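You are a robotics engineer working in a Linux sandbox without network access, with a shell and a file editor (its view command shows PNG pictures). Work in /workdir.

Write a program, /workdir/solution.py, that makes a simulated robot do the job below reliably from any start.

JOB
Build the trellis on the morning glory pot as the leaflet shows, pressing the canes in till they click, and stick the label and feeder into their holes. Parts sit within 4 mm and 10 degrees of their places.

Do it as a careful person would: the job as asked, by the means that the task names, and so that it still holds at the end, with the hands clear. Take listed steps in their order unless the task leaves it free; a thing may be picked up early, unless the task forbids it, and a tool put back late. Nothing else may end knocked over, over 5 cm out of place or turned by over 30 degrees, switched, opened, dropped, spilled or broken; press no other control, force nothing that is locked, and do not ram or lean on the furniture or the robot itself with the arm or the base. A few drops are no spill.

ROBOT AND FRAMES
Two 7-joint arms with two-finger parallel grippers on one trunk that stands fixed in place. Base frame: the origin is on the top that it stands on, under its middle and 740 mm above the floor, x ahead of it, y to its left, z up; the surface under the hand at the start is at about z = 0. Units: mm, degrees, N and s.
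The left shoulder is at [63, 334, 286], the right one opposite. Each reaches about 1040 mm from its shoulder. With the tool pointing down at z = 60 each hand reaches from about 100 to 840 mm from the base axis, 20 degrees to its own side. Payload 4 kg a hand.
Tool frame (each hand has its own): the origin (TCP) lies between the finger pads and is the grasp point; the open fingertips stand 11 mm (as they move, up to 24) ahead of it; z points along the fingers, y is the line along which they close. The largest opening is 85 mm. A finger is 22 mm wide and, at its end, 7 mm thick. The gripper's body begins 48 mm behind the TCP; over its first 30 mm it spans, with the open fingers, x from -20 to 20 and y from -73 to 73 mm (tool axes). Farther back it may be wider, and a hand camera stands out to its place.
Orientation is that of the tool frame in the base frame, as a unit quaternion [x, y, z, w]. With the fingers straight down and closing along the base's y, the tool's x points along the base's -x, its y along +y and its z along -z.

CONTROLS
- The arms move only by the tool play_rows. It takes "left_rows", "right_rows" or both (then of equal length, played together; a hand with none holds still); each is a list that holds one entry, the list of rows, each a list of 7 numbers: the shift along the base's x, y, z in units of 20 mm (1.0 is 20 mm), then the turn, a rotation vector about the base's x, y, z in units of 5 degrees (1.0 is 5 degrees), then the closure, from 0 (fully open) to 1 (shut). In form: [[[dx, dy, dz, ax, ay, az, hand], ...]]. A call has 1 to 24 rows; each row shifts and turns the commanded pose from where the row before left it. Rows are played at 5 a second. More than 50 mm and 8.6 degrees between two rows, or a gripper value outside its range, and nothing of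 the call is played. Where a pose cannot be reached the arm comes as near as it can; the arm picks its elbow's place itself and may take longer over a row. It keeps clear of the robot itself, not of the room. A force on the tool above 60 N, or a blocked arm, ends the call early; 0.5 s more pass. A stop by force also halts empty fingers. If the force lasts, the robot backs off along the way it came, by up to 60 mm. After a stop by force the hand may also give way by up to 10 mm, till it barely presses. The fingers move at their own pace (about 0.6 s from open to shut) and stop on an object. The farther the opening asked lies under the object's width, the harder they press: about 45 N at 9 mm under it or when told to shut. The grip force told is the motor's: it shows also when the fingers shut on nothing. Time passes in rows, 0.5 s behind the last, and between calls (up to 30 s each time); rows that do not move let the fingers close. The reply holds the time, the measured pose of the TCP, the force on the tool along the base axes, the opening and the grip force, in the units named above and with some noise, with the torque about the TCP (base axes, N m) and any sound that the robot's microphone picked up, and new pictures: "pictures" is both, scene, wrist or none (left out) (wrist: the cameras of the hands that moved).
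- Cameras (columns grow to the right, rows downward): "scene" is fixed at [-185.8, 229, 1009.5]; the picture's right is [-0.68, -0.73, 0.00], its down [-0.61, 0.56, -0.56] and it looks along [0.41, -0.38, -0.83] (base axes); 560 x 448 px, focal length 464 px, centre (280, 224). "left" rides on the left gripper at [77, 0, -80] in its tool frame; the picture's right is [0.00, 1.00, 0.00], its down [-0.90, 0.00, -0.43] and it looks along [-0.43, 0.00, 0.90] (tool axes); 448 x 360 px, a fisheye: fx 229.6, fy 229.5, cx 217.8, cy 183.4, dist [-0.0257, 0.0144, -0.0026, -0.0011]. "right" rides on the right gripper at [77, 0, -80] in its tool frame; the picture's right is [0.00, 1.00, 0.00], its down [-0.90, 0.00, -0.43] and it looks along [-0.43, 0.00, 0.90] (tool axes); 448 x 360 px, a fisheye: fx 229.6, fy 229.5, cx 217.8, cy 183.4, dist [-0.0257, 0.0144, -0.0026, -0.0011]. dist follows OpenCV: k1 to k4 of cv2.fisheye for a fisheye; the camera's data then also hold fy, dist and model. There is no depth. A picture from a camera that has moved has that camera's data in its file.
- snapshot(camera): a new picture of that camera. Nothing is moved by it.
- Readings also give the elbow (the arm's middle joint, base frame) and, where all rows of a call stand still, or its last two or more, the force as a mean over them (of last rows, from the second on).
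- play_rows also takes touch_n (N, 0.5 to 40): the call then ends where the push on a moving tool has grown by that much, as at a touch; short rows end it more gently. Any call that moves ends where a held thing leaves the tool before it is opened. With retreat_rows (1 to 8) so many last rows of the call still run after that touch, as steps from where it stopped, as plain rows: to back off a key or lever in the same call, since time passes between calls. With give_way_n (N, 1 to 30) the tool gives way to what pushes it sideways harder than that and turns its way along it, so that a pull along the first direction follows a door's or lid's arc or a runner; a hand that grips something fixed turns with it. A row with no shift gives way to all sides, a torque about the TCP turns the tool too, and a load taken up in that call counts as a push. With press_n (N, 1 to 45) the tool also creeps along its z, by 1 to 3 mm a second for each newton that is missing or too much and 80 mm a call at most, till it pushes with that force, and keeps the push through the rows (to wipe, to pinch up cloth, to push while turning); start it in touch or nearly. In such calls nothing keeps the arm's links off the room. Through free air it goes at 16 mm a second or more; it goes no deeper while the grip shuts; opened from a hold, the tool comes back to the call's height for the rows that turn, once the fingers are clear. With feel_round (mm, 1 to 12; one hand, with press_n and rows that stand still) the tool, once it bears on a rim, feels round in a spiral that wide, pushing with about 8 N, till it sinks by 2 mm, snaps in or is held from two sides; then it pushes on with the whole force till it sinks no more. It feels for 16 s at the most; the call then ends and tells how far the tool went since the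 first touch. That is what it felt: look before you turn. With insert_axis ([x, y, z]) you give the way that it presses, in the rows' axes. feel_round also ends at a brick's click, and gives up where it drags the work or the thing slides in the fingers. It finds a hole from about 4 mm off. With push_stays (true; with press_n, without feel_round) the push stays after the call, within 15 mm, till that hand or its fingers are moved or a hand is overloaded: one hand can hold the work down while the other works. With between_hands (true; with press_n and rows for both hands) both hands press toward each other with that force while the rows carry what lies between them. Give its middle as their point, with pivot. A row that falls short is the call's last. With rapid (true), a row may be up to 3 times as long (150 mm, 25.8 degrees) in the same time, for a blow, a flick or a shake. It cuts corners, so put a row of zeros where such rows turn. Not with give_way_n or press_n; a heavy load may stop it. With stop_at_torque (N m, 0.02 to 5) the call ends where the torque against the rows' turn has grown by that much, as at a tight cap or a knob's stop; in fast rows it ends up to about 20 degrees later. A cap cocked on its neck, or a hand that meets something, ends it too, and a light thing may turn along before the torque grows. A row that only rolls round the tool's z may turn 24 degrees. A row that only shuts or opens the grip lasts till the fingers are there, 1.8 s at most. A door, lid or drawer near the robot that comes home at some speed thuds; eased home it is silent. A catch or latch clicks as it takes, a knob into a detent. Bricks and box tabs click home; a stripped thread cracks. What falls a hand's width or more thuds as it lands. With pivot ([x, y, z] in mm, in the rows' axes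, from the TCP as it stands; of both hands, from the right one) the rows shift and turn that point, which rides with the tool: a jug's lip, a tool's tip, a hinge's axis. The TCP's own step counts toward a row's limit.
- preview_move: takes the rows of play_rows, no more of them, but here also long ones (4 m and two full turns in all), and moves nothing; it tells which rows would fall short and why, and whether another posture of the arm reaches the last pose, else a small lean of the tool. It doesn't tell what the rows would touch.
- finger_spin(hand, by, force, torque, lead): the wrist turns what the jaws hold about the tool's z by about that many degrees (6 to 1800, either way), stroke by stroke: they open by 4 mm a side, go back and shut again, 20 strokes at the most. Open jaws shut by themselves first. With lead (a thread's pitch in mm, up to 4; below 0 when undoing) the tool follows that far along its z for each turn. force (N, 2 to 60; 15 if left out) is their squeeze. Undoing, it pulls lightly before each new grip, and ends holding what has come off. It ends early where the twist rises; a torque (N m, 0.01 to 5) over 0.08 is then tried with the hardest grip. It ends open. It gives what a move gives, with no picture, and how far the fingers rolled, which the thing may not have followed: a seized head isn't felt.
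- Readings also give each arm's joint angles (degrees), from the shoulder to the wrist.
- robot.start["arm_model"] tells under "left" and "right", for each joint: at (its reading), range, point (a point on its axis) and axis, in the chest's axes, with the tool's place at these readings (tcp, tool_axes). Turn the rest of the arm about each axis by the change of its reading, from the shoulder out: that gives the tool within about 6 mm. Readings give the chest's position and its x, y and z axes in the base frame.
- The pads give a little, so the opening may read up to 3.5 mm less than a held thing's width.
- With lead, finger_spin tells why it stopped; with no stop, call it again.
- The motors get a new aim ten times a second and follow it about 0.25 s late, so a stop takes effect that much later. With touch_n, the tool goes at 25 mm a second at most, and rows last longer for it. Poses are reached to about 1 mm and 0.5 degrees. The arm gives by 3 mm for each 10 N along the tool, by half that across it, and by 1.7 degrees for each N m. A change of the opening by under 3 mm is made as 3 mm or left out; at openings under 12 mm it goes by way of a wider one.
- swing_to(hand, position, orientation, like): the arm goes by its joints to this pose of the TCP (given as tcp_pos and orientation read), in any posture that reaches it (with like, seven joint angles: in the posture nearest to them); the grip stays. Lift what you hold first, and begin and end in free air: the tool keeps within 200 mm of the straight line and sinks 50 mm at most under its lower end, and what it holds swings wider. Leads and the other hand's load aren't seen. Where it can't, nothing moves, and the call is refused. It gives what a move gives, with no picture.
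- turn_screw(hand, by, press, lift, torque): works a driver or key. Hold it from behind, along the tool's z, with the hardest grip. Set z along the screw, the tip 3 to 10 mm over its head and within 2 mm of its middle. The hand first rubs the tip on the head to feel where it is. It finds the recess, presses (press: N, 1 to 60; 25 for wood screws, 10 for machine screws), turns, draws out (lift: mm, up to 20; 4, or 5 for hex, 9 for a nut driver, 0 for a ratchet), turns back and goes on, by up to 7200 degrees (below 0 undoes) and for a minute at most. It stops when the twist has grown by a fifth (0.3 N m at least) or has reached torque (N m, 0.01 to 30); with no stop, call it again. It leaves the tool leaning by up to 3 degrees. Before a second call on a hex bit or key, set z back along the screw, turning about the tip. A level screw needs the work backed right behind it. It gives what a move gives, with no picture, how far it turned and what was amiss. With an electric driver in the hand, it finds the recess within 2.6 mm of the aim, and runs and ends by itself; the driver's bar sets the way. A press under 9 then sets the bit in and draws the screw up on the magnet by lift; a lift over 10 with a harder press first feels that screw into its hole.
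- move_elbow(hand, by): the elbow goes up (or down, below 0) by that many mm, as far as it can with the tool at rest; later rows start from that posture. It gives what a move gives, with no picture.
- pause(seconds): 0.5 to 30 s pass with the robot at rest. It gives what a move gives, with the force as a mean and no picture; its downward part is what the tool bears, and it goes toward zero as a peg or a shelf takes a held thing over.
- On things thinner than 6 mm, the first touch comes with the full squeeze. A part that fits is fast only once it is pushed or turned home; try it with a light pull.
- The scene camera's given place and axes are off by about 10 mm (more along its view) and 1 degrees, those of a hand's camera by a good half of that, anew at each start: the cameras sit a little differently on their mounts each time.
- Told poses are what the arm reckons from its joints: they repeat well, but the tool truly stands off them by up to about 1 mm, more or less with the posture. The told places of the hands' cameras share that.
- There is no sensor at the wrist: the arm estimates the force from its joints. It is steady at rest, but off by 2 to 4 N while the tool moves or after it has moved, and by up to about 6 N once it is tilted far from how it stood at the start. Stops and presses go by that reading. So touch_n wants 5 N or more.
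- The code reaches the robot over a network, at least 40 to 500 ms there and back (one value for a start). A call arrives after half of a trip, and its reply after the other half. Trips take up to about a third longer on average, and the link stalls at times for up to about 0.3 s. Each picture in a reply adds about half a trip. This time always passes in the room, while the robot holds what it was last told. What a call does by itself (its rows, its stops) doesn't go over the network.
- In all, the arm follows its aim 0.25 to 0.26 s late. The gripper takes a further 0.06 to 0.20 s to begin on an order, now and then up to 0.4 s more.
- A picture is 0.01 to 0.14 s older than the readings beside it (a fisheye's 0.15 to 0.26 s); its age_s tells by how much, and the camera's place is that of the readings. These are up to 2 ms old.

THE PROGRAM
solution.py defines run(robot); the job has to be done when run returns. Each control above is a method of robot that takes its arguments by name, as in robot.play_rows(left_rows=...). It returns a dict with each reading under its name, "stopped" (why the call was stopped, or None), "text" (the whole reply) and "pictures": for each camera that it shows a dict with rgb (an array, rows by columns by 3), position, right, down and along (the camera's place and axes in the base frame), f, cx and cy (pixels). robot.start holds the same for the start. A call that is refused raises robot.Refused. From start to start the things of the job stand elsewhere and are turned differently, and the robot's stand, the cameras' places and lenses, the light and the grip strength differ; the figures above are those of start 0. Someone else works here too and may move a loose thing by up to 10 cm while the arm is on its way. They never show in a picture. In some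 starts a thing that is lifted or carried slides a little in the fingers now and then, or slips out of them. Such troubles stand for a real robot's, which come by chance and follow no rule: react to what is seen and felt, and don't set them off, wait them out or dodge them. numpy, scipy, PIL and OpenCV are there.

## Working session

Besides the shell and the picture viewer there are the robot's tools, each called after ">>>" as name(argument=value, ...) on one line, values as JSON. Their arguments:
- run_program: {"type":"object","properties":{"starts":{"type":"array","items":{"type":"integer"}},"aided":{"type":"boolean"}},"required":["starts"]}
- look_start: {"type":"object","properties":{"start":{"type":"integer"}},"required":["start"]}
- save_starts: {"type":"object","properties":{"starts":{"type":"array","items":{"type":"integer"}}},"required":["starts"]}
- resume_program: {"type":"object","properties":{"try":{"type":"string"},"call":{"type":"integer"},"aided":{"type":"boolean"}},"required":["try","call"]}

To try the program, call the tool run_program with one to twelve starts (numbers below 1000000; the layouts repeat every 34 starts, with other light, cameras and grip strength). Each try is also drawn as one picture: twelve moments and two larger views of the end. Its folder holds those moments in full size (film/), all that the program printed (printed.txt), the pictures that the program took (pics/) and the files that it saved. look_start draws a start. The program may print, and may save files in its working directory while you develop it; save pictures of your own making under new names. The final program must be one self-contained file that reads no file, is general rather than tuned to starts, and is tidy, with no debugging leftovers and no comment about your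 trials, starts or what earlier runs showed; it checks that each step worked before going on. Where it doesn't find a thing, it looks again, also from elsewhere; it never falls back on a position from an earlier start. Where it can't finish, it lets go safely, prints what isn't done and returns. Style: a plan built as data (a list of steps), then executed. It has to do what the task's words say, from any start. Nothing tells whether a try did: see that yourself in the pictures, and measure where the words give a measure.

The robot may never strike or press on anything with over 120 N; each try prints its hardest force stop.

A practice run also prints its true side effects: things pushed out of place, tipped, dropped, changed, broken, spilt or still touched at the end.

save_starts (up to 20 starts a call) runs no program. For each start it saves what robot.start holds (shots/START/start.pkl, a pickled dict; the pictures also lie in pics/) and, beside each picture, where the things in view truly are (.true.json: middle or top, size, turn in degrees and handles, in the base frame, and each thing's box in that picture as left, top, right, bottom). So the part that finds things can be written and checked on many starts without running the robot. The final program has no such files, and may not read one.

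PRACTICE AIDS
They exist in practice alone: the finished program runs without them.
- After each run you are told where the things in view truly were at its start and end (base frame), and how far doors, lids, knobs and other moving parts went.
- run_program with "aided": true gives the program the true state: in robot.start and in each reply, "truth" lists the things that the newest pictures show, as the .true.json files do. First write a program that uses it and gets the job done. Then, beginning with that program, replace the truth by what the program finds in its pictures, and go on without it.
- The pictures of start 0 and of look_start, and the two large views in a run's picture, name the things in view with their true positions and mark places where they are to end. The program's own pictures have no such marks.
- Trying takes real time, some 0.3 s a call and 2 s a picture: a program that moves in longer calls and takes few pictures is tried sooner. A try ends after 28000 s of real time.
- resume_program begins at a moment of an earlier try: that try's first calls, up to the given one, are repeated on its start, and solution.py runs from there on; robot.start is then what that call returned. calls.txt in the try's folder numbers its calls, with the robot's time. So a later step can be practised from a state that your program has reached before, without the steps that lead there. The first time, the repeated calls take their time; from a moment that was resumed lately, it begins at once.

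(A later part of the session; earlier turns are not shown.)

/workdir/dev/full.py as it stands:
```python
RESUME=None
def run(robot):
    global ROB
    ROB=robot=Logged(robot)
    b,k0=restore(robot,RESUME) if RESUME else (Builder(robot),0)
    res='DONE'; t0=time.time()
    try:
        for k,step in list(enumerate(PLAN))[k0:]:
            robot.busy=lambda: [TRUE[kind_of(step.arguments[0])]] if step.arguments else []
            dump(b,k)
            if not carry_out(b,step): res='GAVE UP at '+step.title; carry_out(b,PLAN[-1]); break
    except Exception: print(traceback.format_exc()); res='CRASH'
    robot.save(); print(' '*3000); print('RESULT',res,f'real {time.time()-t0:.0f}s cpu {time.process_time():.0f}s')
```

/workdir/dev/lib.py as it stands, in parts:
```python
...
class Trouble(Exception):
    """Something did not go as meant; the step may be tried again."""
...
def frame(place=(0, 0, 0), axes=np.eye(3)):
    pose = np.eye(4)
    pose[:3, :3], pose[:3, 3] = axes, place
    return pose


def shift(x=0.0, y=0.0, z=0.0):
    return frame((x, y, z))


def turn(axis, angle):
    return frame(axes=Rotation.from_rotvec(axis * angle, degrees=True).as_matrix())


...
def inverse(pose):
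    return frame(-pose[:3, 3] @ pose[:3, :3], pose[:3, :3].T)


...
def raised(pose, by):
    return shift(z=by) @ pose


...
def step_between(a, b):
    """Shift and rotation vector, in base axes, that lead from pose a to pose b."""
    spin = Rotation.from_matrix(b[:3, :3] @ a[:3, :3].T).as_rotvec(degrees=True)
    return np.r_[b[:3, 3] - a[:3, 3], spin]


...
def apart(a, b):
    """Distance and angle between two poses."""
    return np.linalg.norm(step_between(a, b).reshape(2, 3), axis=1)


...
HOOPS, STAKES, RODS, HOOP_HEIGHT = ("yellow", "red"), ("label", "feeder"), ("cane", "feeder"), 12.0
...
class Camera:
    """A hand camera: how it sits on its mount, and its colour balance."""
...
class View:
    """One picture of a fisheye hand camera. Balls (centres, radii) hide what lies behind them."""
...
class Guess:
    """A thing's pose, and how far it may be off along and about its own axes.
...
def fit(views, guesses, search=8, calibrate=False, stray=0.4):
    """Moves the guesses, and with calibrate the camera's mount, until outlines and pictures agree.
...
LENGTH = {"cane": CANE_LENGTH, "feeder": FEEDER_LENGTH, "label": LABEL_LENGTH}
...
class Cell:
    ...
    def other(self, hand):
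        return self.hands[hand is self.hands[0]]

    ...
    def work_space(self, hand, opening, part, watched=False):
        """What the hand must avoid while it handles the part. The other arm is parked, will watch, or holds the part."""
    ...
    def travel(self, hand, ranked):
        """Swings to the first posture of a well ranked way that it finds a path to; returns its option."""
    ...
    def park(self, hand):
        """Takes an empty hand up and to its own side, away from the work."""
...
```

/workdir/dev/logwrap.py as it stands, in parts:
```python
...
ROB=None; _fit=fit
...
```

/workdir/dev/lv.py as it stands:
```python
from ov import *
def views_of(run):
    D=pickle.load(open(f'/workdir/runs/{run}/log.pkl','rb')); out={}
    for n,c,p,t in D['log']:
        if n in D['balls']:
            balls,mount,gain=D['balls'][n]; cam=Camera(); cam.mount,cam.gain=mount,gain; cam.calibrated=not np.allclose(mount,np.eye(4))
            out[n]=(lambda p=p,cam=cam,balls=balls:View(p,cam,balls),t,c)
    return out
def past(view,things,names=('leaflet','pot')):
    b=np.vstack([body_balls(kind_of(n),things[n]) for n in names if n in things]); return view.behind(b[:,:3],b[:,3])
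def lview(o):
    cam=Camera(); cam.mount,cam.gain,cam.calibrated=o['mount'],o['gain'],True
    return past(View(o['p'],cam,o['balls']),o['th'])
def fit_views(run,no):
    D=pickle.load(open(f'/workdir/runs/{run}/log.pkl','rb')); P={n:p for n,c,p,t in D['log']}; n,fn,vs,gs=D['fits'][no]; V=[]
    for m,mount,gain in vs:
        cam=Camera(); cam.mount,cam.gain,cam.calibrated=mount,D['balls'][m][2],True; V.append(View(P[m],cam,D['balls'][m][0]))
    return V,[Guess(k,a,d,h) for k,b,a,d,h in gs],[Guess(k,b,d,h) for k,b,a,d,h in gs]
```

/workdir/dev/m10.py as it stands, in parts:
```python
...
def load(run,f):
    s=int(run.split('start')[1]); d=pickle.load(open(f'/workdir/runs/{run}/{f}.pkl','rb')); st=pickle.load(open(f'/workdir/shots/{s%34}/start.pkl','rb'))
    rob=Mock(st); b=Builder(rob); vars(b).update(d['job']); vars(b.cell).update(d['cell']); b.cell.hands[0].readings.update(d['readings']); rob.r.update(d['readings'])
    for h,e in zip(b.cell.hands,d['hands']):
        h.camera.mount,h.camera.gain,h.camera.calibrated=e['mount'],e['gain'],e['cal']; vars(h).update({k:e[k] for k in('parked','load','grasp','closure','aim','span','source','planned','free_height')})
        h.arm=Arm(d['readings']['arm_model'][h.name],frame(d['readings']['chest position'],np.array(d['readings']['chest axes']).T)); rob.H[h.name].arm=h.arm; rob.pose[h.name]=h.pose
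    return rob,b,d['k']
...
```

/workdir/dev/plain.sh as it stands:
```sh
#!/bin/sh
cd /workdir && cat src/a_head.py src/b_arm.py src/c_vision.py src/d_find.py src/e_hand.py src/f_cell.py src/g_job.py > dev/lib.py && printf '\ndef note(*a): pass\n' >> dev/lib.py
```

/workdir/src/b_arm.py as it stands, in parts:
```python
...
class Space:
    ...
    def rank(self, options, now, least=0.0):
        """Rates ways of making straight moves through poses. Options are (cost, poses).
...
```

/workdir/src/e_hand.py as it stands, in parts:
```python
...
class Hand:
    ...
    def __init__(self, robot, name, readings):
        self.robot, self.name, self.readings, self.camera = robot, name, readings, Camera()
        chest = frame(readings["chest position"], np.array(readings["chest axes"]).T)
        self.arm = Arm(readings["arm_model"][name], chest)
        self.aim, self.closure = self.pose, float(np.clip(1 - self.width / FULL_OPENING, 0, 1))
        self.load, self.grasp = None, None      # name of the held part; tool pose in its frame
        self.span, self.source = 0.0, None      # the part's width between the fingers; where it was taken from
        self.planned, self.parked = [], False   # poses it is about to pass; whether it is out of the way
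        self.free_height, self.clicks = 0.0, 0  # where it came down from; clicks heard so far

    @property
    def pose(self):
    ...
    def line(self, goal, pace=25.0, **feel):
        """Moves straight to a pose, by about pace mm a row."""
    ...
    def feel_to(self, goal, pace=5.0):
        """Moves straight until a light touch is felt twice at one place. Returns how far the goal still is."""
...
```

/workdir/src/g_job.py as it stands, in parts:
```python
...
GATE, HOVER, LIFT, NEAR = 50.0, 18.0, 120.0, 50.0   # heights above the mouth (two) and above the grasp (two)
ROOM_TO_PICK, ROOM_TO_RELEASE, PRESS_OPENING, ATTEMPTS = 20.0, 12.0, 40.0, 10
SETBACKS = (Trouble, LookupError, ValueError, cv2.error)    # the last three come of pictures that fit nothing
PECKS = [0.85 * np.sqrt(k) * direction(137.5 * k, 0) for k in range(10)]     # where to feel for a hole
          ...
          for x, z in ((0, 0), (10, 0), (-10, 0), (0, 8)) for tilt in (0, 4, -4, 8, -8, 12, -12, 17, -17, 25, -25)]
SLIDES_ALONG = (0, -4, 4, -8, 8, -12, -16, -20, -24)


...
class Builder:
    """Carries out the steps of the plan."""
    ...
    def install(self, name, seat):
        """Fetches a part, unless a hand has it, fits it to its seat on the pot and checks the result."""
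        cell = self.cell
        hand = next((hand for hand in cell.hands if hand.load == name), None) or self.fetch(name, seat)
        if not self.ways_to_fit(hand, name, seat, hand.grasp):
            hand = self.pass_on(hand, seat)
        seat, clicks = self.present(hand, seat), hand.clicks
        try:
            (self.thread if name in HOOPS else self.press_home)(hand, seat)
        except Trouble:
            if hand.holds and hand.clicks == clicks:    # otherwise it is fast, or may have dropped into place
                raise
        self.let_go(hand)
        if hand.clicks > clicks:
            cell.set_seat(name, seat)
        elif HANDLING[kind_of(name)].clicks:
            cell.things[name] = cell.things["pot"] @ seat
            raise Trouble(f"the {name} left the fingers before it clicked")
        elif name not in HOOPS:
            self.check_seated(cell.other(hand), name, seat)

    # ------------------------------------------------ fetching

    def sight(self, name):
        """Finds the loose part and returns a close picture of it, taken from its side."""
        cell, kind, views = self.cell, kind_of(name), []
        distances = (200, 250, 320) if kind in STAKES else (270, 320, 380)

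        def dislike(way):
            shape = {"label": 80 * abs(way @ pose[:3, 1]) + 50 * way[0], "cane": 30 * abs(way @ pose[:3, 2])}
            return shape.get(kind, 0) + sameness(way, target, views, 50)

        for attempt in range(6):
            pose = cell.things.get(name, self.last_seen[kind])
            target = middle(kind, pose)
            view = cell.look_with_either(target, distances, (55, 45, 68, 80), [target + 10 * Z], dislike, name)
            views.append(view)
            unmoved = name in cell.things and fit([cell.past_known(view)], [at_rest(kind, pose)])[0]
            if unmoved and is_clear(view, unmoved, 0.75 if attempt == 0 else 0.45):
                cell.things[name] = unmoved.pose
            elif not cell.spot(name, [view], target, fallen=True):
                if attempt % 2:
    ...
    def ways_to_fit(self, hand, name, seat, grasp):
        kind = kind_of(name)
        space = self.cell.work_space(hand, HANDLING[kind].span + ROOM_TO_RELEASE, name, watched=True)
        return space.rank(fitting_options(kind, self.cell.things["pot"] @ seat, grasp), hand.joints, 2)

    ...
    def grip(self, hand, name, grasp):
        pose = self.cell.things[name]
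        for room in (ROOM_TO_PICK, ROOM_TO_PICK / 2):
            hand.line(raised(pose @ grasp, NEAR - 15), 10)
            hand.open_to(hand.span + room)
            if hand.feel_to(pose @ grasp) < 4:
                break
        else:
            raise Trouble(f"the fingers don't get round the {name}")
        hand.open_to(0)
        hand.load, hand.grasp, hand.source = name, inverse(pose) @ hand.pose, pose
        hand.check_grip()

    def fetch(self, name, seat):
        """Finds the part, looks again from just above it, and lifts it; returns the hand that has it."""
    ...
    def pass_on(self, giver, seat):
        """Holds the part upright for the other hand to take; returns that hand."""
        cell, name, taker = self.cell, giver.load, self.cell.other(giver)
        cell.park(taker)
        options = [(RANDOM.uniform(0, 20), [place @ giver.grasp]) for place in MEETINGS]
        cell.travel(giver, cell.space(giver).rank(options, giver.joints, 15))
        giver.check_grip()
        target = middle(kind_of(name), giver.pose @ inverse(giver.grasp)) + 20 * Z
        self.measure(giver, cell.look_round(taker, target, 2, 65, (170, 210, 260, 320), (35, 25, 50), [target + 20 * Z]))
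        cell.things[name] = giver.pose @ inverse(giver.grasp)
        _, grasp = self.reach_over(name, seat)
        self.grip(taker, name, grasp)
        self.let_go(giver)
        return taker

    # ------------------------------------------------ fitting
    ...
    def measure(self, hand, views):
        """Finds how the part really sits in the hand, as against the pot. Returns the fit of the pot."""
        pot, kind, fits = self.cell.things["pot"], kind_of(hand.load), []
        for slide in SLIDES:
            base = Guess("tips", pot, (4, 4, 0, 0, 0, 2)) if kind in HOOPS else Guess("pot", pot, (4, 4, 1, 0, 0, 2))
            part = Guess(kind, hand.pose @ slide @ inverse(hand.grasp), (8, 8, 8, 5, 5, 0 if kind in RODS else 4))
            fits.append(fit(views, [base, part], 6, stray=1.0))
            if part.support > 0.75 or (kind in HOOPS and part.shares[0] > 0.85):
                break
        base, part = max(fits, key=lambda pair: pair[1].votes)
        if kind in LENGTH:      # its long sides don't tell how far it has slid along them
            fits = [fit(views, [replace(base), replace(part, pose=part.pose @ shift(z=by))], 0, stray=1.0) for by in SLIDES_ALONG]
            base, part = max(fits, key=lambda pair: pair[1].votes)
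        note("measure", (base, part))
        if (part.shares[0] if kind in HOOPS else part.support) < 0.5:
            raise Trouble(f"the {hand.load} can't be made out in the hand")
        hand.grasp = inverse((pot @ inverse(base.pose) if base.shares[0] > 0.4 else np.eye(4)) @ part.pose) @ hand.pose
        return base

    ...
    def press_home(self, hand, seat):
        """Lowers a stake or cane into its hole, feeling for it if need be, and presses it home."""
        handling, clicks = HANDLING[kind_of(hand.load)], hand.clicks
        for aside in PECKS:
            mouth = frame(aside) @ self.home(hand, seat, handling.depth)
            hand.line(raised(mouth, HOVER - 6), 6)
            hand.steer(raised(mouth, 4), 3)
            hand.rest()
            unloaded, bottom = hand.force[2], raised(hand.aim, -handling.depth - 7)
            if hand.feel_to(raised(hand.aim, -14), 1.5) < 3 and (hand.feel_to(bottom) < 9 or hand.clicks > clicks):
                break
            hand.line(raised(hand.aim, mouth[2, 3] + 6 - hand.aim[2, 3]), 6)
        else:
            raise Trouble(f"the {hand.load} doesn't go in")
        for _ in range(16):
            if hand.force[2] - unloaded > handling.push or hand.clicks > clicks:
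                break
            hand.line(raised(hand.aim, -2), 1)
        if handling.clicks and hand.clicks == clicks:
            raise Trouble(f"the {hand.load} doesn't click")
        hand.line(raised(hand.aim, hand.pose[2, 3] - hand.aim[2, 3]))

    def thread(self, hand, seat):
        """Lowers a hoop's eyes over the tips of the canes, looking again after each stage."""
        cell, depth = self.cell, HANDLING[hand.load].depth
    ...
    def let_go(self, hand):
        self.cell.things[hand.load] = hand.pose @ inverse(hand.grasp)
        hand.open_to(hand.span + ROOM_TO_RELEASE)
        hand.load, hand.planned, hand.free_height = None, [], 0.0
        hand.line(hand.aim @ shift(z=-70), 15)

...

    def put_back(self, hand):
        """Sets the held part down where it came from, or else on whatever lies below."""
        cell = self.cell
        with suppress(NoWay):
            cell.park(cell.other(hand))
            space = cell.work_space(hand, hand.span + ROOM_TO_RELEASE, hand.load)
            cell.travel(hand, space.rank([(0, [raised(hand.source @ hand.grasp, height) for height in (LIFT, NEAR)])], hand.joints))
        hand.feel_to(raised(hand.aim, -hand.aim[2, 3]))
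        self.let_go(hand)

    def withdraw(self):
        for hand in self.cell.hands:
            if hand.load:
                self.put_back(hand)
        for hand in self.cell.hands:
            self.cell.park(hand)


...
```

```bash
cd /workdir; awk '/^=== step 2 /,/^=== step 3/' runs/049_start222/printed.txt | cut -c1-175 | tail -22; echo; grep -E "^===|(present) (pot)" runs/049_start219/printed.txt | sed -E 's/moved \[[^]]*\]//' | cut -c1-150
```

```text
   #102 t217.3 play_ r  p[588.4, -23.9, 231.7] F[-1.1, -0.3, -1.7] w22.5/56.0 
   #105 t225.2 play_ r {'touch_n': 8.0} p[377.9, 49.7, 222.7] F[-0.1, -1.0, -1.2] w22.5/55.8 
   #106 t227.5 play_ l  p[224.6, 616.0, 539.6] F[2.0, 0.8, 0.1] w85.2/0.0 
   #110 snap left
   #116 snap left
   #118 snap right
  fit20 present pot sup .85/.85/.78 v584 moved [ 0.45  0.73  0.17  0.   -0.   -0.01] at [405.3   90.44 106.17] err [0.3  0.44 0.17] yaw -0.3/-90.0 tilt 0.0/0
  fit22 measure pot sup .85/.85/.78 v583 moved [ 0.    0.02  0.07  0.   -0.   -0.01] at [405.25  90.41 106.29] err [0.25 0.41 0.29] yaw -0.3/-90.0 tilt 0.0/0
  fit22 measure feeder sup .85/.81/.55 v120 moved [-0.15 -0.03  0.08 -0.05  0.14  0.  ] at [380.78  55.35 174.66] err [-0.22  0.35  0.66] yaw -60.3/-93.0 tilt 0.9/1
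   #119 t250.0 play_ r  p[378.3, 48.7, 216.7] F[-0.2, -0.2, -1.0] w22.5/55.7 
   #120 t250.8 play_ r  p[378.8, 47.4, 214.2] F[-0.5, -0.1, -1.7] w22.5/55.4 
   #121 t251.5 play_ r  p[378.3, 48.6, 212.3] F[-1.5, -0.3, -2.0] w22.5/55.6 
   #122 t252.3 play_ r  p[378.2, 47.6, 209.0] F[-0.3, 0.3, -2.0] w22.5/55.7 
   #124 t255.9 play_ r {'touch_n': 8.0} p[377.9, 48.1, 195.3] F[-0.8, -0.7, 0.0] w22.5/55.9 
   #125 t257.5 play_ r {'touch_n': 8.0} p[378.2, 48.7, 175.7] F[-1.4, -1.1, 6.2] w22.5/56.1 
   #126 t258.7 play_ r  p[378.3, 48.7, 175.7] F[-2.1, -1.2, 10.2] w22.5/56.0 
   #127 t259.4 play_ r  p[378.1, 48.0, 175.5] F[-0.1, 0.4, 0.0] w22.5/55.5 
   #128 t260.4 play_ r  p[378.0, 48.0, 175.5] F[-0.2, 0.1, -0.7] w34.0/0.0 
   #129 t262.0 play_ r  p[362.9, 21.2, 238.6] F[-0.7, -0.4, -2.4] w34.0/0.0 
   #131 snap left
  fit31 seated feeder sup 1 v35 moved [-0.03 -0.01  0.13 -1.07 -1.56 -0.  ] at [381.25  56.43 126.6 ] err [0.25 0.43 0.6 ] yaw -60.3/-93.0 tilt 1.9/2
=== step 3 at call 131: press cane 1 into its socket

=== step 0 at call 0: find the pot and the parts
=== step 1 at call 40: stick the label into its slot
  fit5 present pot sup .93/.91/.81 v601  at [404.56  90.62 105.88] err [-0.44  0.62 -0.12] yaw 0.2/-90.0 tilt 0.0/0
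=== step 2 at call 86: stick the feeder into its hole
  fit20 present pot sup .85/.82/.82 v582  at [404.27  91.15 105.7 ] err [-0.73  1.15 -0.3 ] yaw 0.1/-90.0 tilt 0.0/0
=== step 3 at call 132: press cane 1 into its socket
  fit36 present pot sup .90/.85 v418  at [402.8   91.11 105.98] err [-2.2   1.11 -0.02] yaw 0.5/-90.0 tilt 0.0/0
=== step 4 at call 181: press cane 2 into its socket
  fit51 present pot sup .78/.70 v331  at [405.58  90.14 106.2 ] err [0.58 0.14 0.2 ] yaw -0.2/-90.0 tilt 0.0/0
=== step 5 at call 230: press cane 3 into its socket
  fit66 present pot sup .71/.68 v333  at [403.25  92.   105.53] err [-1.75  2.   -0.47] yaw 0.6/-90.0 tilt 0.0/0
=== step 6 at call 282: press cane 4 into its socket
  fit81 present pot sup .60/.59 v284  at [405.41  90.03 105.95] err [ 0.41  0.03 -0.05] yaw 0.2/-90.0 tilt 0.0/0
=== step 7 at call 333: thread the yellow hoop on the canes
  fit95 present pot sup .75/.61/.56 v405  at [403.39  91.57 105.48] err [-1.61  1.57 -0.52] yaw 0.7/-90.0 tilt 0.0/0
=== step 8 at call 393: push the yellow hoop down to the collars
=== step 9 at call 444: thread the red hoop on the tips
  fit108 present pot sup .55/.51/.49 v349  at [405.62  91.2  105.32] err [-1.38  1.2  -0.68] yaw -1.2/-91.0 tilt 0.0/0
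=== step 10 at call 518: push the red hoop down to the shoulders
=== step 11 at call 544: take the hands clear
```

```bash
cd /workdir; cat > dev/play.py <<'EOF'
import pickle,sys,glob,numpy as np
for d in sys.argv[1:]:
    try: L=pickle.load(open(d+'/log.pkl','rb'))['log']
    except Exception: continue
    pot=None; out={'plant label':[],'plant feeder':[]}
    for n,cam,p,T in L:
        for a in T or []:
            if a['name']=='morning glory pot': pot=a
        for a in T or []:
            if a['name'] in out and pot and abs(a['centre'][2]-(115 if 'label' in a['name'] else 126))<3:
                t=np.radians(pot['yaw']+90); R=np.array([[np.cos(t),np.sin(t)],[-np.sin(t),np.cos(t)]])
                o=R@(np.array(a['centre'][:2])-pot['centre'][:2])-((-42,20) if 'label' in a['name'] else (-24,-36))
                e=(round(o[0]),round(o[1]),a['tilt'])
                if not out[a['name']] or out[a['name']][-1][1]!=e: out[a['name']].append((n,e))
    print(d[-3:],*[k[6].upper()+' '+' '.join(f'{n}:{e[0]},{e[1]}/{e[2]}' for n,e in (v if len(v)<8 else v[:4]+v[-3:])) for k,v in out.items()],sep=' | ')
EOF
python3 dev/play.py runs/048_* runs/049_*
```

```text
200 | L 86:0,0/1 141:0,0/0 | F 141:0,0/1 209:-1,-1/0 375:0,-1/0
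201 | L 96:0,0/1 144:0,0/0 | F 144:-1,0/0 384:0,0/0
202 | L 171:0,-1/0 225:1,0/0 555:0,0/0 | F 225:-1,1/2 286:0,0/0
203 | L 94:0,0/1 144:0,0/0 | F 144:0,0/0
204 | L 130:1,0/1 189:0,-1/0 391:0,0/0 546:-1,0/0 643:0,0/0 | F 189:0,-1/0 264:0,0/0 546:-1,-1/0 643:0,-1/0
205 | L 86:0,-1/0 | F 135:0,-1/0
206 | L 95:0,0/1 143:0,0/0 460:-1,0/0 | F 143:0,0/0 202:0,-1/0 311:0,0/0 364:1,-1/0
207 | L 89:1,1/0 142:0,1/0 201:0,0/0 265:0,1/0 321:1,0/0 466:1,1/0 | F 142:1,-2/3
208 | L 103:0,0/0 341:-1,0/1 390:0,0/0 593:1,0/0 | F 157:-1,-1/0 219:0,-1/0 341:0,0/0
209 | L 92:0,0/0 97:0,0/1 137:0,0/0 | F 137:-1,-1/0 356:0,-1/0 543:0,0/0
210 | L 95:0,0/0 145:0,1/0 | F 145:0,0/1 207:-1,0/0 258:0,0/0
211 | L 92:1,0/0 140:0,0/0 249:0,1/0 369:0,0/0 | F 140:0,1/0
212 | L 90:-1,1/0 138:-1,0/0 194:0,0/0 | F 138:0,0/0
213 | L 97:0,1/0 | F 148:0,1/0
214 | L 87:0,0/0 349:-1,0/0 | F 137:0,0/0 302:0,-1/0 349:0,0/0
215 | L 90:-1,0/1 101:0,0/0 | F 146:0,-1/0
216 | L 89:0,1/0 | F 140:0,0/0 200:0,-1/0 471:1,0/0
217 | L 98:0,1/0 258:-1,1/0 530:0,0/0 | F 148:0,-1/2 202:1,0/0 258:0,0/0 563:1,0/0
218 | L 92:1,-1/0 448:0,-1/0 | F 142:0,-2/2 245:0,0/0
219 | L 86:-1,0/2 132:0,0/1 188:0,0/0 289:0,-1/0 342:0,0/0 437:1,0/0 | F 132:0,-1/0 236:0,0/0 289:0,-1/0 437:0,0/0
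220 | L 105:0,-1/0 155:0,1/3 289:0,-1/0 414:-1,-1/0 515:0,-1/0 | F 155:0,0/0
221 | L 96:0,0/0 | F 146:0,-1/0
222 | L 85:0,0/0 204:1,0/0 | F 131:0,2/2 204:0,2/3 454:2,2/4
```

```bash
cd /workdir; awk '/^=== step 9 /,/^=== step 10/' runs/049_start219/printed.txt | cut -c1-200 | head -34; echo; awk '/^=== step 1 /,/^=== step 2/' runs/049_start217/printed.txt | cut -c1-180 | head -24
```

```text
=== step 9 at call 444: thread the red hoop on the tips
   #447 snap right
  fit102 sight red sup .98 v118 moved [ 0.96 -0.42  0.61 -0.04  0.03  0.35] at [ 612.01 -294.5     6.18] err [1.01 0.5  0.18] yaw 76.7/-103.0 tilt 0.3/0
   #448 t801.0 play_ r  p[556.6, -310.1, 168.8] F[-0.6, 0.8, 0.4] w26.0/0.0 
   #450 t806.7 play_ r {'touch_n': 8.0} p[524.1, -261.6, 76.3] F[0.3, 0.3, -0.1] w26.0/0.1 
   #452 snap right
  fit103 refine red sup .98/.93 v226 moved [-0.4   0.19  0.11 -0.06 -0.11  0.03] at [ 611.72 -294.85    6.28] err [0.72 0.15 0.28] yaw 76.8/-103.0 tilt 0.3/0
  fit104 refine red sup .98/.93 v226 moved [-0.4   0.19  0.11 -0.06 -0.11  0.03] at [ 611.72 -294.85    6.28] err [0.72 0.15 0.28] yaw 76.8/-103.0 tilt 0.3/0
   #453 t809.0 play_ r  p[523.3, -262.2, 61.1] F[1.9, -0.2, 1.3] w26.0/0.1 
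   #454 t809.7 play_ r  p[523.6, -262.2, 61.3] F[1.9, -0.2, 1.3] w26.0/0.0 
   #455 t811.8 play_ r {'touch_n': 8.0} p[523.8, -262.4, 35.5] F[1.0, 0.0, 2.9] w26.0/0.1 ['stopped in row 7 (right hand): the force on the tool changed by as much as was asked; the commanded pose now
   #456 t812.9 play_ r {'touch_n': 8.0} p[524.1, -262.5, 35.5] F[0.8, -0.8, 2.4] w26.0/0.1 ['stopped in row 2 (right hand): the force on the tool changed by as much as was asked; the commanded pose no
   #457 t814.1 play_ r  p[522.9, -262.1, 61.4] F[0.9, 0.0, 0.1] w26.0/0.0 
   #458 t815.1 play_ r  p[522.7, -262.2, 61.6] F[0.9, 0.0, 0.2] w16.0/0.0 
   #459 t817.3 play_ r {'touch_n': 8.0} p[523.2, -262.9, 36.0] F[0.0, -1.5, 1.4] w16.0/0.0 ['stopped in row 8 (right hand): the force on the tool changed by as much as was asked; the commanded pose no
   #460 t818.4 play_ r {'touch_n': 8.0} p[523.1, -262.6, 36.0] F[0.4, -0.2, 1.9] w16.0/0.0 ['stopped in row 2 (right hand): the force on the tool changed by as much as was asked; the commanded pose no
thread the red hoop on the tips: the fingers don't get round the red
--- trouble460
   #463 t821.4 play_ r  p[522.7, -262.5, 40.6] F[0.6, -1.0, -1.8] w16.0/0.1 
   #464 t826.4 play_ r {'touch_n': 8.0} p[523.4, -262.3, 145.8] F[0.8, -0.9, 0.6] w16.0/0.1 
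   #467 snap right
  fit105 sight red sup .05 v6 moved [-3.21  6.64 -0.01  0.03 -0.01 -2.6 ] at [ 604.52 -296.46    6.27] err [28.52 36.54  0.27] yaw 74.2/-104.0 tilt 0.4/0
   #468 t833.1 play_ r  p[557.5, -309.0, 169.5] F[0.5, -0.5, -1.2] w26.0/0.0 
   #470 t839.1 play_ r {'touch_n': 8.0} p[489.1, -299.6, 76.0] F[1.2, 0.0, -1.1] w26.0/0.0 
   #472 snap right
  fit106 refine red sup .98/.94 v225 moved [-0.32 -0.02 -0.26 -0.09 -0.27 -0.04] at [ 576.33 -333.68    5.95] err [ 0.33 -0.68 -0.05] yaw 75.8/-104.0 tilt 0.3/0
  fit107 refine red sup .98/.94 v225 moved [-0.32 -0.02 -0.26 -0.09 -0.27 -0.04] at [ 576.33 -333.68    5.95] err [ 0.33 -0.68 -0.05] yaw 75.8/-104.0 tilt 0.3/0
   #473 t841.5 play_ r  p[488.3, -299.3, 60.9] F[-1.4, -0.5, 1.4] w26.0/0.0 
   #474 t842.2 play_ r  p[488.6, -299.4, 61.3] F[-1.2, -0.5, 1.4] w26.0/0.0 
   #475 t844.4 play_ r {'touch_n': 8.0} p[488.2, -299.9, 25.1] F[-0.6, -0.2, 1.2] w26.0/0.0 
   #476 t845.6 play_ r  p[488.5, -299.9, 25.2] F[-0.6, -0.4, 1.9] w7.2/58.9 
   #477 t847.3 play_ r  p[488.8, -299.4, 66.2] F[0.2, -0.2, -0.1] w7.2/58.9 
   #478 t848.7 play_ r  p[489.1, -299.7, 146.1] F[-0.1, -0.1, -0.9] w7.2/59.4 
   #482 t857.0 play_ l  p[225.2, 616.2, 540.0] F[1.1, 0.2, -2.0] w85.2/0.0 

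=== step 1 at call 40: stick the label into its slot
   #46 snap right
  fit2 sight label sup 1 v53 moved [-6.06  3.27 -0.34  0.53 -0.47 -0.36] at [ 432.43 -392.71   50.08] err [-3.57  4.29 -0.92] yaw 4.4/-84.0 tilt 0.6/0
   #50 t117.8 play_ l  p[224.9, 615.9, 540.1] F[1.2, 1.2, -3.4] w23.6/0.1 
   #56 t131.7 play_ l {'touch_n': 8.0} p[432.1, -387.1, 140.3] F[0.2, 0.6, 3.0] w23.6/0.0 
   #58 snap left
  fit3 refine label sup 1/.00 v53 moved [ 2.01  0.41 -0.02  0.37 -1.5   0.41] at [ 433.27 -392.53   50.05] err [-2.73  4.47 -0.95] yaw 4.8/-84.0 tilt 2.1/0
  fit4 refine label sup .94/.89 v94 moved [ 8.78  0.81 -5.59  1.03 -2.74  1.17] at [ 439.12 -392.16   44.48] err [ 3.12  4.84 -6.52] yaw 5.5/-84.0 tilt 3.5/0
   #59 t134.0 play_ l  p[436.4, -387.1, 119.9] F[0.6, 0.4, 2.6] w23.6/0.1 
   #60 t135.5 play_ l  p[436.6, -387.1, 119.5] F[-0.6, -0.8, 1.9] w23.6/0.0 
   #61 t137.7 play_ l {'touch_n': 8.0} p[437.0, -387.5, 84.4] F[-0.6, -0.7, 2.7] w23.6/0.1 
  MOVED label block [439.0, -427.0, 18.0] -84.0 -> [443.0, -427.0, 18.0] -86.0 0
   #62 t138.8 play_ l  p[436.9, -387.4, 84.0] F[-0.1, 0.9, 2.5] w3.2/42.7 
   #63 t140.6 play_ l  p[436.7, -387.6, 125.1] F[-0.1, 0.8, 1.0] w3.2/42.9 
   #64 t141.9 play_ l  p[436.9, -387.3, 204.3] F[0.8, 0.7, 1.2] w3.2/42.3 
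   #69 t150.3 play_ l {'touch_n': 8.0} p[312.7, -232.1, 202.1] F[-1.1, 1.1, 2.4] w3.2/42.7 
   #70 t151.0 play_ r  p[225.1, -616.1, 539.9] F[0.7, -0.5, 1.0] w85.2/0.0 
   #74 snap right
   #81 snap right
   #83 snap left
  fit5 present pot sup .92/.91/.84 v587 moved [ 1.54 -1.    0.06  0.    0.    0.42] at [ 354.89 -259.56  106.06] err [-0.11  0.44  0.06] yaw -0.4/-90.0 tilt 0.0/0
  fit7 measure pot sup .92/.92/.85 v590 moved [-0.01  0.02  0.03  0.    0.    0.01] at [ 354.87 -259.52  106.15] err [-0.13  0.48  0.15] yaw -0.4/-90.0 tilt 0.0/0
  fit7 measure label sup .98/.87/.62 v134 moved [ 0.   -0.01  0.03 -0.02  0.01 -0.05] at [ 312.69 -241.76  166.15] err [0.69 0.24 0.15] yaw -2.2/-91.0 tilt 1.1/1
   #84 t178.2 play_ l  p[313.0, -230.7, 192.7] F[-1.0, 0.3, 2.6] w3.2/42.5 
```

```bash
cd /workdir; ls dev | tr '\n' ' '; cat dev/ms.py; echo ------; cat dev/m10.py | head -40
```

```text
build.sh cal005.pkl calsets.pkl drops.py drops2.py drops3.py e1.py e2.py e3.py e4.py final.sh fitlib.py full.py geo.py hull.py kin.py labelviews.pkl lib.py lib0.py logwrap.py lv.py ly.py m1.py m10.py m11.py m12.py m13.py m14.py m15.py m16.py m17.py m18.py m19.py m2.py m3.py m4.py m5.py m6.py m7.py m8.py m9.py mem.py mock.py ms.py once.py ov.py pecks.py plain.sh play.py show.sh sum.sh summ.py t_arm.py t_eye.py t_find.py t_find2.py t_fit.py t_lab.py t_tip.py t_tip2.py tips.py x0.py x1.py x2.py x_a.py x_b.py x_c.py x_d.py x_e.py x_f.py x_g.py x_h.py x_i.py x_j.py x_k.py x_l.py xf0.pkl xf1.pkl from lv import *
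import glob,time,sys
np.set_printoptions(precision=1,suppress=True,linewidth=200)
TN={'label':'plant label','feeder':'plant feeder','cane':'green cane'}
def cases(runs):
    for run in runs:
        try: D=pickle.load(open(f'/workdir/runs/{run}/log.pkl','rb'))
        except Exception: continue
        P={n:(p,t) for n,c,p,t in D['log']}; groups={}
        for no,(n,fn,vs,gs) in enumerate(D['fits']):
            if fn=='measure' and gs[1][0] in TN: groups.setdefault(n,[]).append(no)
        for n,nos in groups.items():
            _,fn,vs,gs=D['fits'][nos[-1]]; V=[]
            for m,mount,gain in vs:
                cam=Camera(); cam.mount,cam.gain,cam.calibrated=mount,D['balls'][m][2],True; V.append(View(P[m][0],cam,D['balls'][m][0]))
            kind=gs[1][0]; part=gs[1][2]; m=middle(kind,part); T=[a for a in P[vs[0][0]][1] or [] if a['name']==TN[kind]]
            if not T: continue
            a=min(T,key=lambda a:np.linalg.norm(a['centre']-m))
            if np.linalg.norm(a['centre']-m)>3.5: continue
            C=D['balls'][vs[-1][0]][0][0]; tools=[]
            for c in np.split(C,2):
                z=unit(c[19]-c[18]); o=c[19]+75*z; x=unit(c[20]+98*z-o); tools.append(frame(o,np.column_stack([x,np.cross(z,x),z])))
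            tool=min(tools,key=lambda t:np.linalg.norm(t[:3,3]-carry(part,(LENGTH[kind]*.75)*Z)))
            yield run,n,kind,V,gs[0][1],part,tool,a['centre'][2]-m[2]
def old(views,pot,kind,tool,grasp):
    fits=[]
    for slide in SLIDES:
        base=Guess("pot", pot, (4, 4, 1, 0, 0, 2)); part = Guess(kind, tool @ slide @ inverse(grasp), (8, 8, 8, 5, 5, 4 if kind in HOOPS + ("label",) else 0))
        fits.append(fit(views, [base, part], 6, stray=1.0))
        if part.support > 0.75: break
    return max(fits, key=lambda pair: pair[1].votes)
def new(views,pot,kind,tool,grasp,offs=(0,4,-4,-8,8,-12,-16,-20,-24)):
    base,part=old(views,pot,kind,tool,grasp)
    fits=[fit(views,[replace(base),replace(part,pose=part.pose@shift(z=o))],0,stray=1.0) for o in offs]
    return max(fits, key=lambda pair: pair[1].votes)
def main(runs,methods):
    rng=np.random.default_rng(1); R={}
    for run,n,kind,V,pot,part,tool,dz in cases(runs):
        for drop in (0,rng.uniform(5,14),rng.uniform(14,24)):
            tilt=rng.uniform(-1,1)*{'cane':4}.get(kind,12)*(drop>0)
            believed=raised(tool@shift(z=15)@turn(Y,tilt)@shift(z=-15)@inverse(tool)@part,drop); out=[]
            for f in methods:
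                t0=time.time(); b,g=f(V,pot,kind,tool,inverse(believed)@tool); e=g.pose[:3,3]-part[:3,3]; e[2]-=dz
                R.setdefault((kind,int(drop>0)+int(drop>14),f.__name__),[]).append((np.hypot(*e[:2]),abs(e[2]),g.support,time.time()-t0)); out.append((e,round(g.support,2),int(g.votes)))
            if np.abs(out[-1][0]).max()>4: print(run,n,kind,round(drop),round(tilt),out,flush=True)
    for k,v in sorted(R.items()):
        v=np.array(v); print(k,len(v),'xy>2:',(v[:,0]>2).sum(),'z>4:',(v[:,1]>4).sum(),'z>6:',(v[:,1]>6).sum(),'lowsup',(v[:,2]<.5).sum(),'t',v[:,3].mean().round(2))
RUNS=[r.split('/')[-1] for r in sorted(glob.glob('/workdir/runs/03[58]_*')+glob.glob('/workdir/runs/041_*'))]
if __name__=='__main__': main(RUNS,[old,new])
------
from mock import *
import glob,re
def load(run,f):
    s=int(run.split('start')[1]); d=pickle.load(open(f'/workdir/runs/{run}/{f}.pkl','rb')); st=pickle.load(open(f'/workdir/shots/{s%34}/start.pkl','rb'))
    rob=Mock(st); b=Builder(rob); vars(b).update(d['job']); vars(b.cell).update(d['cell']); b.cell.hands[0].readings.update(d['readings']); rob.r.update(d['readings'])
    for h,e in zip(b.cell.hands,d['hands']):
        h.camera.mount,h.camera.gain,h.camera.calibrated=e['mount'],e['gain'],e['cal']; vars(h).update({k:e[k] for k in('parked','load','grasp','closure','aim','span','source','planned','free_height')})
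        h.arm=Arm(d['readings']['arm_model'][h.name],frame(d['readings']['chest position'],np.array(d['readings']['chest axes']).T)); rob.H[h.name].arm=h.arm; rob.pose[h.name]=h.pose
    return rob,b,d['k']
def troubles(run): return sorted((f.split('/')[-1][:-4] for f in glob.glob(f'/workdir/runs/{run}/trouble*.pkl')),key=lambda f:int(f[7:]))
def flat(kind,p):
    m=middle(kind,p); return shift(*m[:2])@turn(Z,heading(-p[:2,2]))@lying(kind,{'label':1.5,'feeder':11}[kind])
if __name__=='__main__':
  for s in (10,13,16,17,18):
    run=f'037_start{s}'; done=set()
    for f in troubles(run):
        rob,b,k=load(run,f); c=b.cell
        if k not in(1,2) or k in done: continue
        name,seat=PLAN[k].arguments
        if name not in c.things or any(h.load for h in c.hands): continue
        done.add(k); p=flat(name,c.things[name]); span=50 if k==1 else 22; G=HANDLING[name].grasps[span]
        print(run,name,middle(name,p),'head toward',round(heading(p[:2,2])),'pot',c.things['pot'][:2,3])
        for h in c.hands:
            pk={w for _,w,_ in c.work_space(h,span+20,name).rank([(0,picking(p,g)) for _,g in G],h.joints)}
            sp=c.work_space(h,span+12,name,True); ft=[i for i,(_,g) in enumerate(G) if (k==1 or i in pk) and sp.rank(fitting_options(name,c.things['pot']@seat,g),h.joints,2)]
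            ang=lambda I:[round(angle_between(G[i][1][:3,2],-Z)) for i in sorted(I)]
            print('  ',h.name,'picks',ang(pk),'fits',ang(ft))
```

```bash
cd /workdir; export OMP_NUM_THREADS=1 OPENBLAS_NUM_THREADS=1; sh dev/plain.sh; cat > dev/mh.py <<'EOF'
from lv import *
import glob,time,sys
np.set_printoptions(precision=1,suppress=True,linewidth=200)
def cases(runs):
    for run in runs:
        try: D=pickle.load(open(f'/workdir/runs/{run}/log.pkl','rb'))
        except Exception: continue
        P={n:(p,t) for n,c,p,t in D['log']}; groups={}
        for no,(n,fn,vs,gs) in enumerate(D['fits']):
            if fn=='measure' and gs[1][0] in HOOPS: groups.setdefault(n,[]).append(no)
        seen={}
        for n,nos in groups.items():
            _,fn,vs,gs=D['fits'][nos[0]]; V=[]
            for m,mount,gain in vs:
                cam=Camera(); cam.mount,cam.gain,cam.calibrated=mount,D['balls'][m][2],True; V.append(View(P[m][0],cam,D['balls'][m][0]))
            kind=gs[1][0]; seen[kind]=seen.get(kind,-1)+1
            yield run,n,kind,seen[kind],V,gs[0][1],gs[1][1]
def first(views,pot,kind,pose):
    return fit(views,[Guess('tips',pot,(4,4,0,0,0,2)),Guess(kind,pose,(8,8,8,5,5,4))],6,stray=1.0)
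def scan(views,base,part,step):
    return [fit(views,[replace(base),replace(part,pose=part.pose@turn(Z,a))],0,stray=1.0) for a in sorted(range(-45,45,step),key=abs)]
rng=np.random.default_rng(0)
for run,n,kind,stage,V,pot,pose in cases(sys.argv[1:]):
    b,g=first(V,pot,kind,pose); t0=time.time(); F=scan(V,b,g,5); t=time.time()-t0; bb,gg=max(F,key=lambda p:p[1].votes)
    wrong=max(p[1].votes for p in F if abs(step_between(g.pose,p[1].pose)[5])>6)
    s=f'{run[-3:]} {kind[0]}{stage} sh {g.shares[0]:.2f} v{g.votes}->{gg.votes} wrong {wrong} d{apart(g.pose,gg.pose)}'
    if stage==0:
        a=rng.uniform(10,40)*rng.choice([-1,1]); b2,g2=first(V,pot,kind,g.pose@turn(Z,a)); _,g3=max(scan(V,b2,g2,5),key=lambda p:p[1].votes)
        s+=f' | off {a:.0f}: sh {g2.shares[0]:.2f} err {apart(g.pose,g2.pose)} -> {apart(g.pose,g3.pose)} t{t:.1f}'
    if stage==0 or apart(g.pose,gg.pose).max()>0.7 or wrong>0.8*g.votes: print(s,flush=True)
EOF
cd dev; (python3 mh.py 048_start207 048_start208 049_start213 049_start214 049_start215 > /tmp/a.txt &  python3 mh.py 049_start211 049_start212 049_start216 049_start217 048_start202 > /tmp/b.txt; wait); cat /tmp/a.txt /tmp/b.txt
```

```text
207 y0 sh 0.71 v213->212 wrong 114 d[0. 0.] | off 29: sh 0.27 err [ 6.1 29.8] -> [0. 0.] t1.1
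207 r0 sh 0.97 v239->238 wrong 134 d[0.1 0. ] | off -11: sh 0.64 err [0.2 4.9] -> [0. 0.] t1.2
208 y0 sh 0.80 v240->243 wrong 120 d[0. 0.] | off -10: sh 0.33 err [0.3 9.3] -> [0. 0.] t1.0
208 r0 sh 0.25 v57->132 wrong 112 d[10.8  4.3] | off 37: sh 0.57 err [ 8.7 38.4] -> [16.1  4.2] t1.2
213 y0 sh 0.79 v241->240 wrong 107 d[0. 0.] | off 28: sh 0.26 err [ 6.2 28.9] -> [0.1 0. ] t1.0
213 r0 sh 0.92 v282->284 wrong 150 d[0. 0.] | off 26: sh 0.49 err [ 0.1 24.2] -> [0. 0.] t1.2
214 y0 sh 0.86 v313->315 wrong 132 d[0. 0.] | off -38: sh 0.38 err [ 0.1 39.5] -> [0. 0.] t1.1
214 r0 sh 0.99 v284->286 wrong 153 d[0. 0.] | off 10: sh 0.91 err [0.2 0.9] -> [0. 0.] t1.2
215 y0 sh 0.82 v299->299 wrong 126 d[0.1 0. ] | off 36: sh 0.31 err [ 0.6 36.5] -> [0.1 0. ] t1.1
215 r0 sh 0.97 v303->302 wrong 147 d[0. 0.] | off -32: sh 0.50 err [ 0.1 32.5] -> [0.1 0. ] t1.2
211 y0 sh 0.86 v292->292 wrong 139 d[0. 0.] | off 29: sh 0.29 err [ 4.4 30.2] -> [0. 0.] t1.0
211 r0 sh 0.96 v292->292 wrong 148 d[0. 0.] | off -11: sh 0.50 err [ 0.2 10.8] -> [0. 0.] t1.2
212 y0 sh 0.85 v289->290 wrong 120 d[0. 0.] | off -10: sh 0.31 err [2.4 8.8] -> [0. 0.] t1.1
212 r0 sh 0.97 v298->297 wrong 141 d[0. 0.] | off 37: sh 0.47 err [ 0.2 38.2] -> [0.1 0. ] t1.2
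216 y0 sh 0.83 v295->296 wrong 129 d[0. 0.] | off 28: sh 0.32 err [ 0.1 27.1] -> [0. 0.] t1.1
216 r0 sh 0.98 v298->297 wrong 180 d[0. 0.] | off 26: sh 0.54 err [ 0.1 30. ] -> [0. 0.] t1.2
217 y0 sh 0.84 v310->310 wrong 139 d[0. 0.] | off -38: sh 0.35 err [ 1.8 39.8] -> [ 0. 90.] t1.1
217 r0 sh 0.98 v298->302 wrong 145 d[0. 0.] | off 10: sh 0.55 err [0.2 6.7] -> [0. 0.] t1.2
202 y0 sh 0.81 v273->274 wrong 114 d[0. 0.] | off 36: sh 0.28 err [ 1.6 35.8] -> [0. 0.] t1.1
202 r0 sh 0.96 v286->286 wrong 153 d[0.1 0. ] | off -32: sh 0.47 err [ 0.1 31.6] -> [0.1 0. ] t1.2
```

```bash
cd /workdir; python3 - <<'EOF'
p='src/g_job.py'; s=open(p).read()
def rep(a,b):
    global s
    assert s.count(a)==1,a
    s=s.replace(a,b)
rep('''SLIDES_ALONG = (0, -4, 4, -8, 8, -12, -16, -20, -24)
''','''# Slides of a part along itself, which barely change its outline; in its own frame.
SLIDES_ALONG = [shift(z=by) for by in (0, -4, 4, -8, 8, -12, -16, -20, -24)]
SLIDES_ROUND = [turn(Z, by) for by in sorted(range(-45, 45, 5), key=abs)]
''')
rep('''        if kind in LENGTH:      # its long sides don't tell how far it has slid along them
            fits = [fit(views, [replace(base), replace(part, pose=part.pose @ shift(z=by))], 0, stray=1.0) for by in SLIDES_ALONG]
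            base, part = max(fits, key=lambda pair: pair[1].votes)
''','''        fits = [fit(views, [replace(base), replace(part, pose=part.pose @ slide)], 0, stray=1.0)
                for slide in (SLIDES_ROUND if kind in HOOPS else SLIDES_ALONG)]
        base, part = max(fits, key=lambda pair: pair[1].votes)
''')
rep('''        hand = next((hand for hand in cell.hands if hand.load == name), None) or self.fetch(name, seat)
        if not self.ways_to_fit(hand, name, seat, hand.grasp):
            hand = self.pass_on(hand, seat)
        seat, clicks''','''        hand = self.take(name, seat)
        seat, clicks''')
rep('''        """Fetches a part, unless a hand has it, fits it to its seat on the pot and checks the result."""''',
    '''        """Takes a part, fits it to its seat on the pot and checks the result."""''')
rep('''    # ------------------------------------------------ fetching

''','''    # ------------------------------------------------ fetching

    def take(self, name, seat):
        """Returns a hand that holds the part so that it can fit it. A grip that keeps failing is made anew."""
        hand = next((hand for hand in self.cell.hands if hand.load == name), None) or self.fetch(name, seat)
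        hand.tries += 1
        if hand.tries == TRIES_PER_GRIP + 1 and name not in STAKES:
            self.carry_back(hand)
            self.set_down(hand)
            return self.take(name, seat)
        return hand if self.ways_to_fit(hand, name, seat, hand.grasp) else self.pass_on(hand, seat)

''')
rep('''        hand.load, hand.grasp, hand.source = name, inverse(pose) @ hand.pose, pose
''','''        hand.load, hand.grasp, hand.source, hand.tries = name, inverse(pose) @ hand.pose, pose, 0
''')
rep('''        self.grip(taker, name, grasp)
        self.let_go(giver)
''','''        self.grip(taker, name, grasp)
        taker.source = giver.source
        self.let_go(giver)
''')
old=s[s.index('    def put_back(self, hand):'):s.index('        for hand in self.cell.hands:\n            self.cell.park(hand)')]
rep(old,'''    def carry_back(self, hand):
        """Brings the held part over the place where it came from."""
        cell = self.cell
        cell.park(cell.other(hand))
        space = cell.work_space(hand, hand.span + ROOM_TO_RELEASE, hand.load)
        cell.travel(hand, space.rank([(0, [raised(hand.source @ hand.grasp, height) for height in (LIFT, NEAR)])], hand.joints))

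    def set_down(self, hand):
        """Lowers the held part onto whatever lies below."""
        hand.feel_to(raised(hand.aim, -hand.aim[2, 3]))
        hand.line(raised(hand.aim, hand.pose[2, 3] - hand.aim[2, 3]))
        self.let_go(hand)

    def withdraw(self):
        for hand in self.cell.hands:
            if hand.load:
                with suppress(NoWay):
                    self.carry_back(hand)
                self.set_down(hand)
''')
s=s.replace('''        hand.line(raised(hand.aim, hand.pose[2, 3] - hand.aim[2, 3]))
        self.let_go(hand)

    def withdraw''','''        self.let_go(hand)

    def withdraw''')
rep('''ROOM_TO_PICK, ROOM_TO_RELEASE, PRESS_OPENING, ATTEMPTS = 20.0, 12.0, 40.0, 10
''','''ROOM_TO_PICK, ROOM_TO_RELEASE, PRESS_OPENING = 20.0, 12.0, 40.0
ATTEMPTS, TRIES_PER_GRIP = 10, 3
''')
open(p,'w').write(s)
p='src/e_hand.py'; s=open(p).read()
rep('''        self.free_height, self.clicks = 0.0, 0  # where it came down from; clicks heard so far
''','''        self.free_height, self.clicks = 0.0, 0  # where it came down from; clicks heard so far
        self.tries = 0                          # tries to fit the part with this grip
''')
open(p,'w').write(s)
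EOF
cat > dev/misgrip.py <<'EOF'
_grip=Builder.grip; _present=Builder.present; COUNT={}
def _g(b,hand,name,grasp):
    rng=np.random.default_rng(int(abs(ROB.start['right_tcp_pos'][1]*10))+len(COUNT)); COUNT[name]=COUNT.get(name,0)+1
    if name in HOOPS and COUNT[name]==(1 if name=='yellow' else 2) :
        a=rng.uniform(10,45)*rng.choice([-1,1]); print(f'test misgrip: {name} by {a:.0f}')
        b.cell.things[name]=b.cell.things[name]@turn(Z,a)
    _grip(b,hand,name,grasp)
def _p(b,hand,seat):
    s=_present(b,hand,seat)
    if hand.load in('cane 2','red') and COUNT[hand.load]==1: raise Trouble('forced')
    return s
Builder.grip=_g; Builder.present=_p
EOF
sh dev/plain.sh; dev/build.sh src/g_job.py dev/logwrap.py dev/misgrip.py dev/full.py; export OMP_NUM_THREADS=1 OPENBLAS_NUM_THREADS=1; cd dev; timeout 400 python3 mock.py 3 | cut -c1-200
```

```text
built
3 OK calls 555 sw 190 slack 9 56s 32/31 85/22 ll:R6 28/32 fr:R2 15/21 c1:R12 19/26 c2:R12 26/21 c3:R17 19/21 c4:R18 28/21 yw:R9 30/27 P1[(29,[75,0])] rd:R49 42/32 P2[(34,[75,0])]
```

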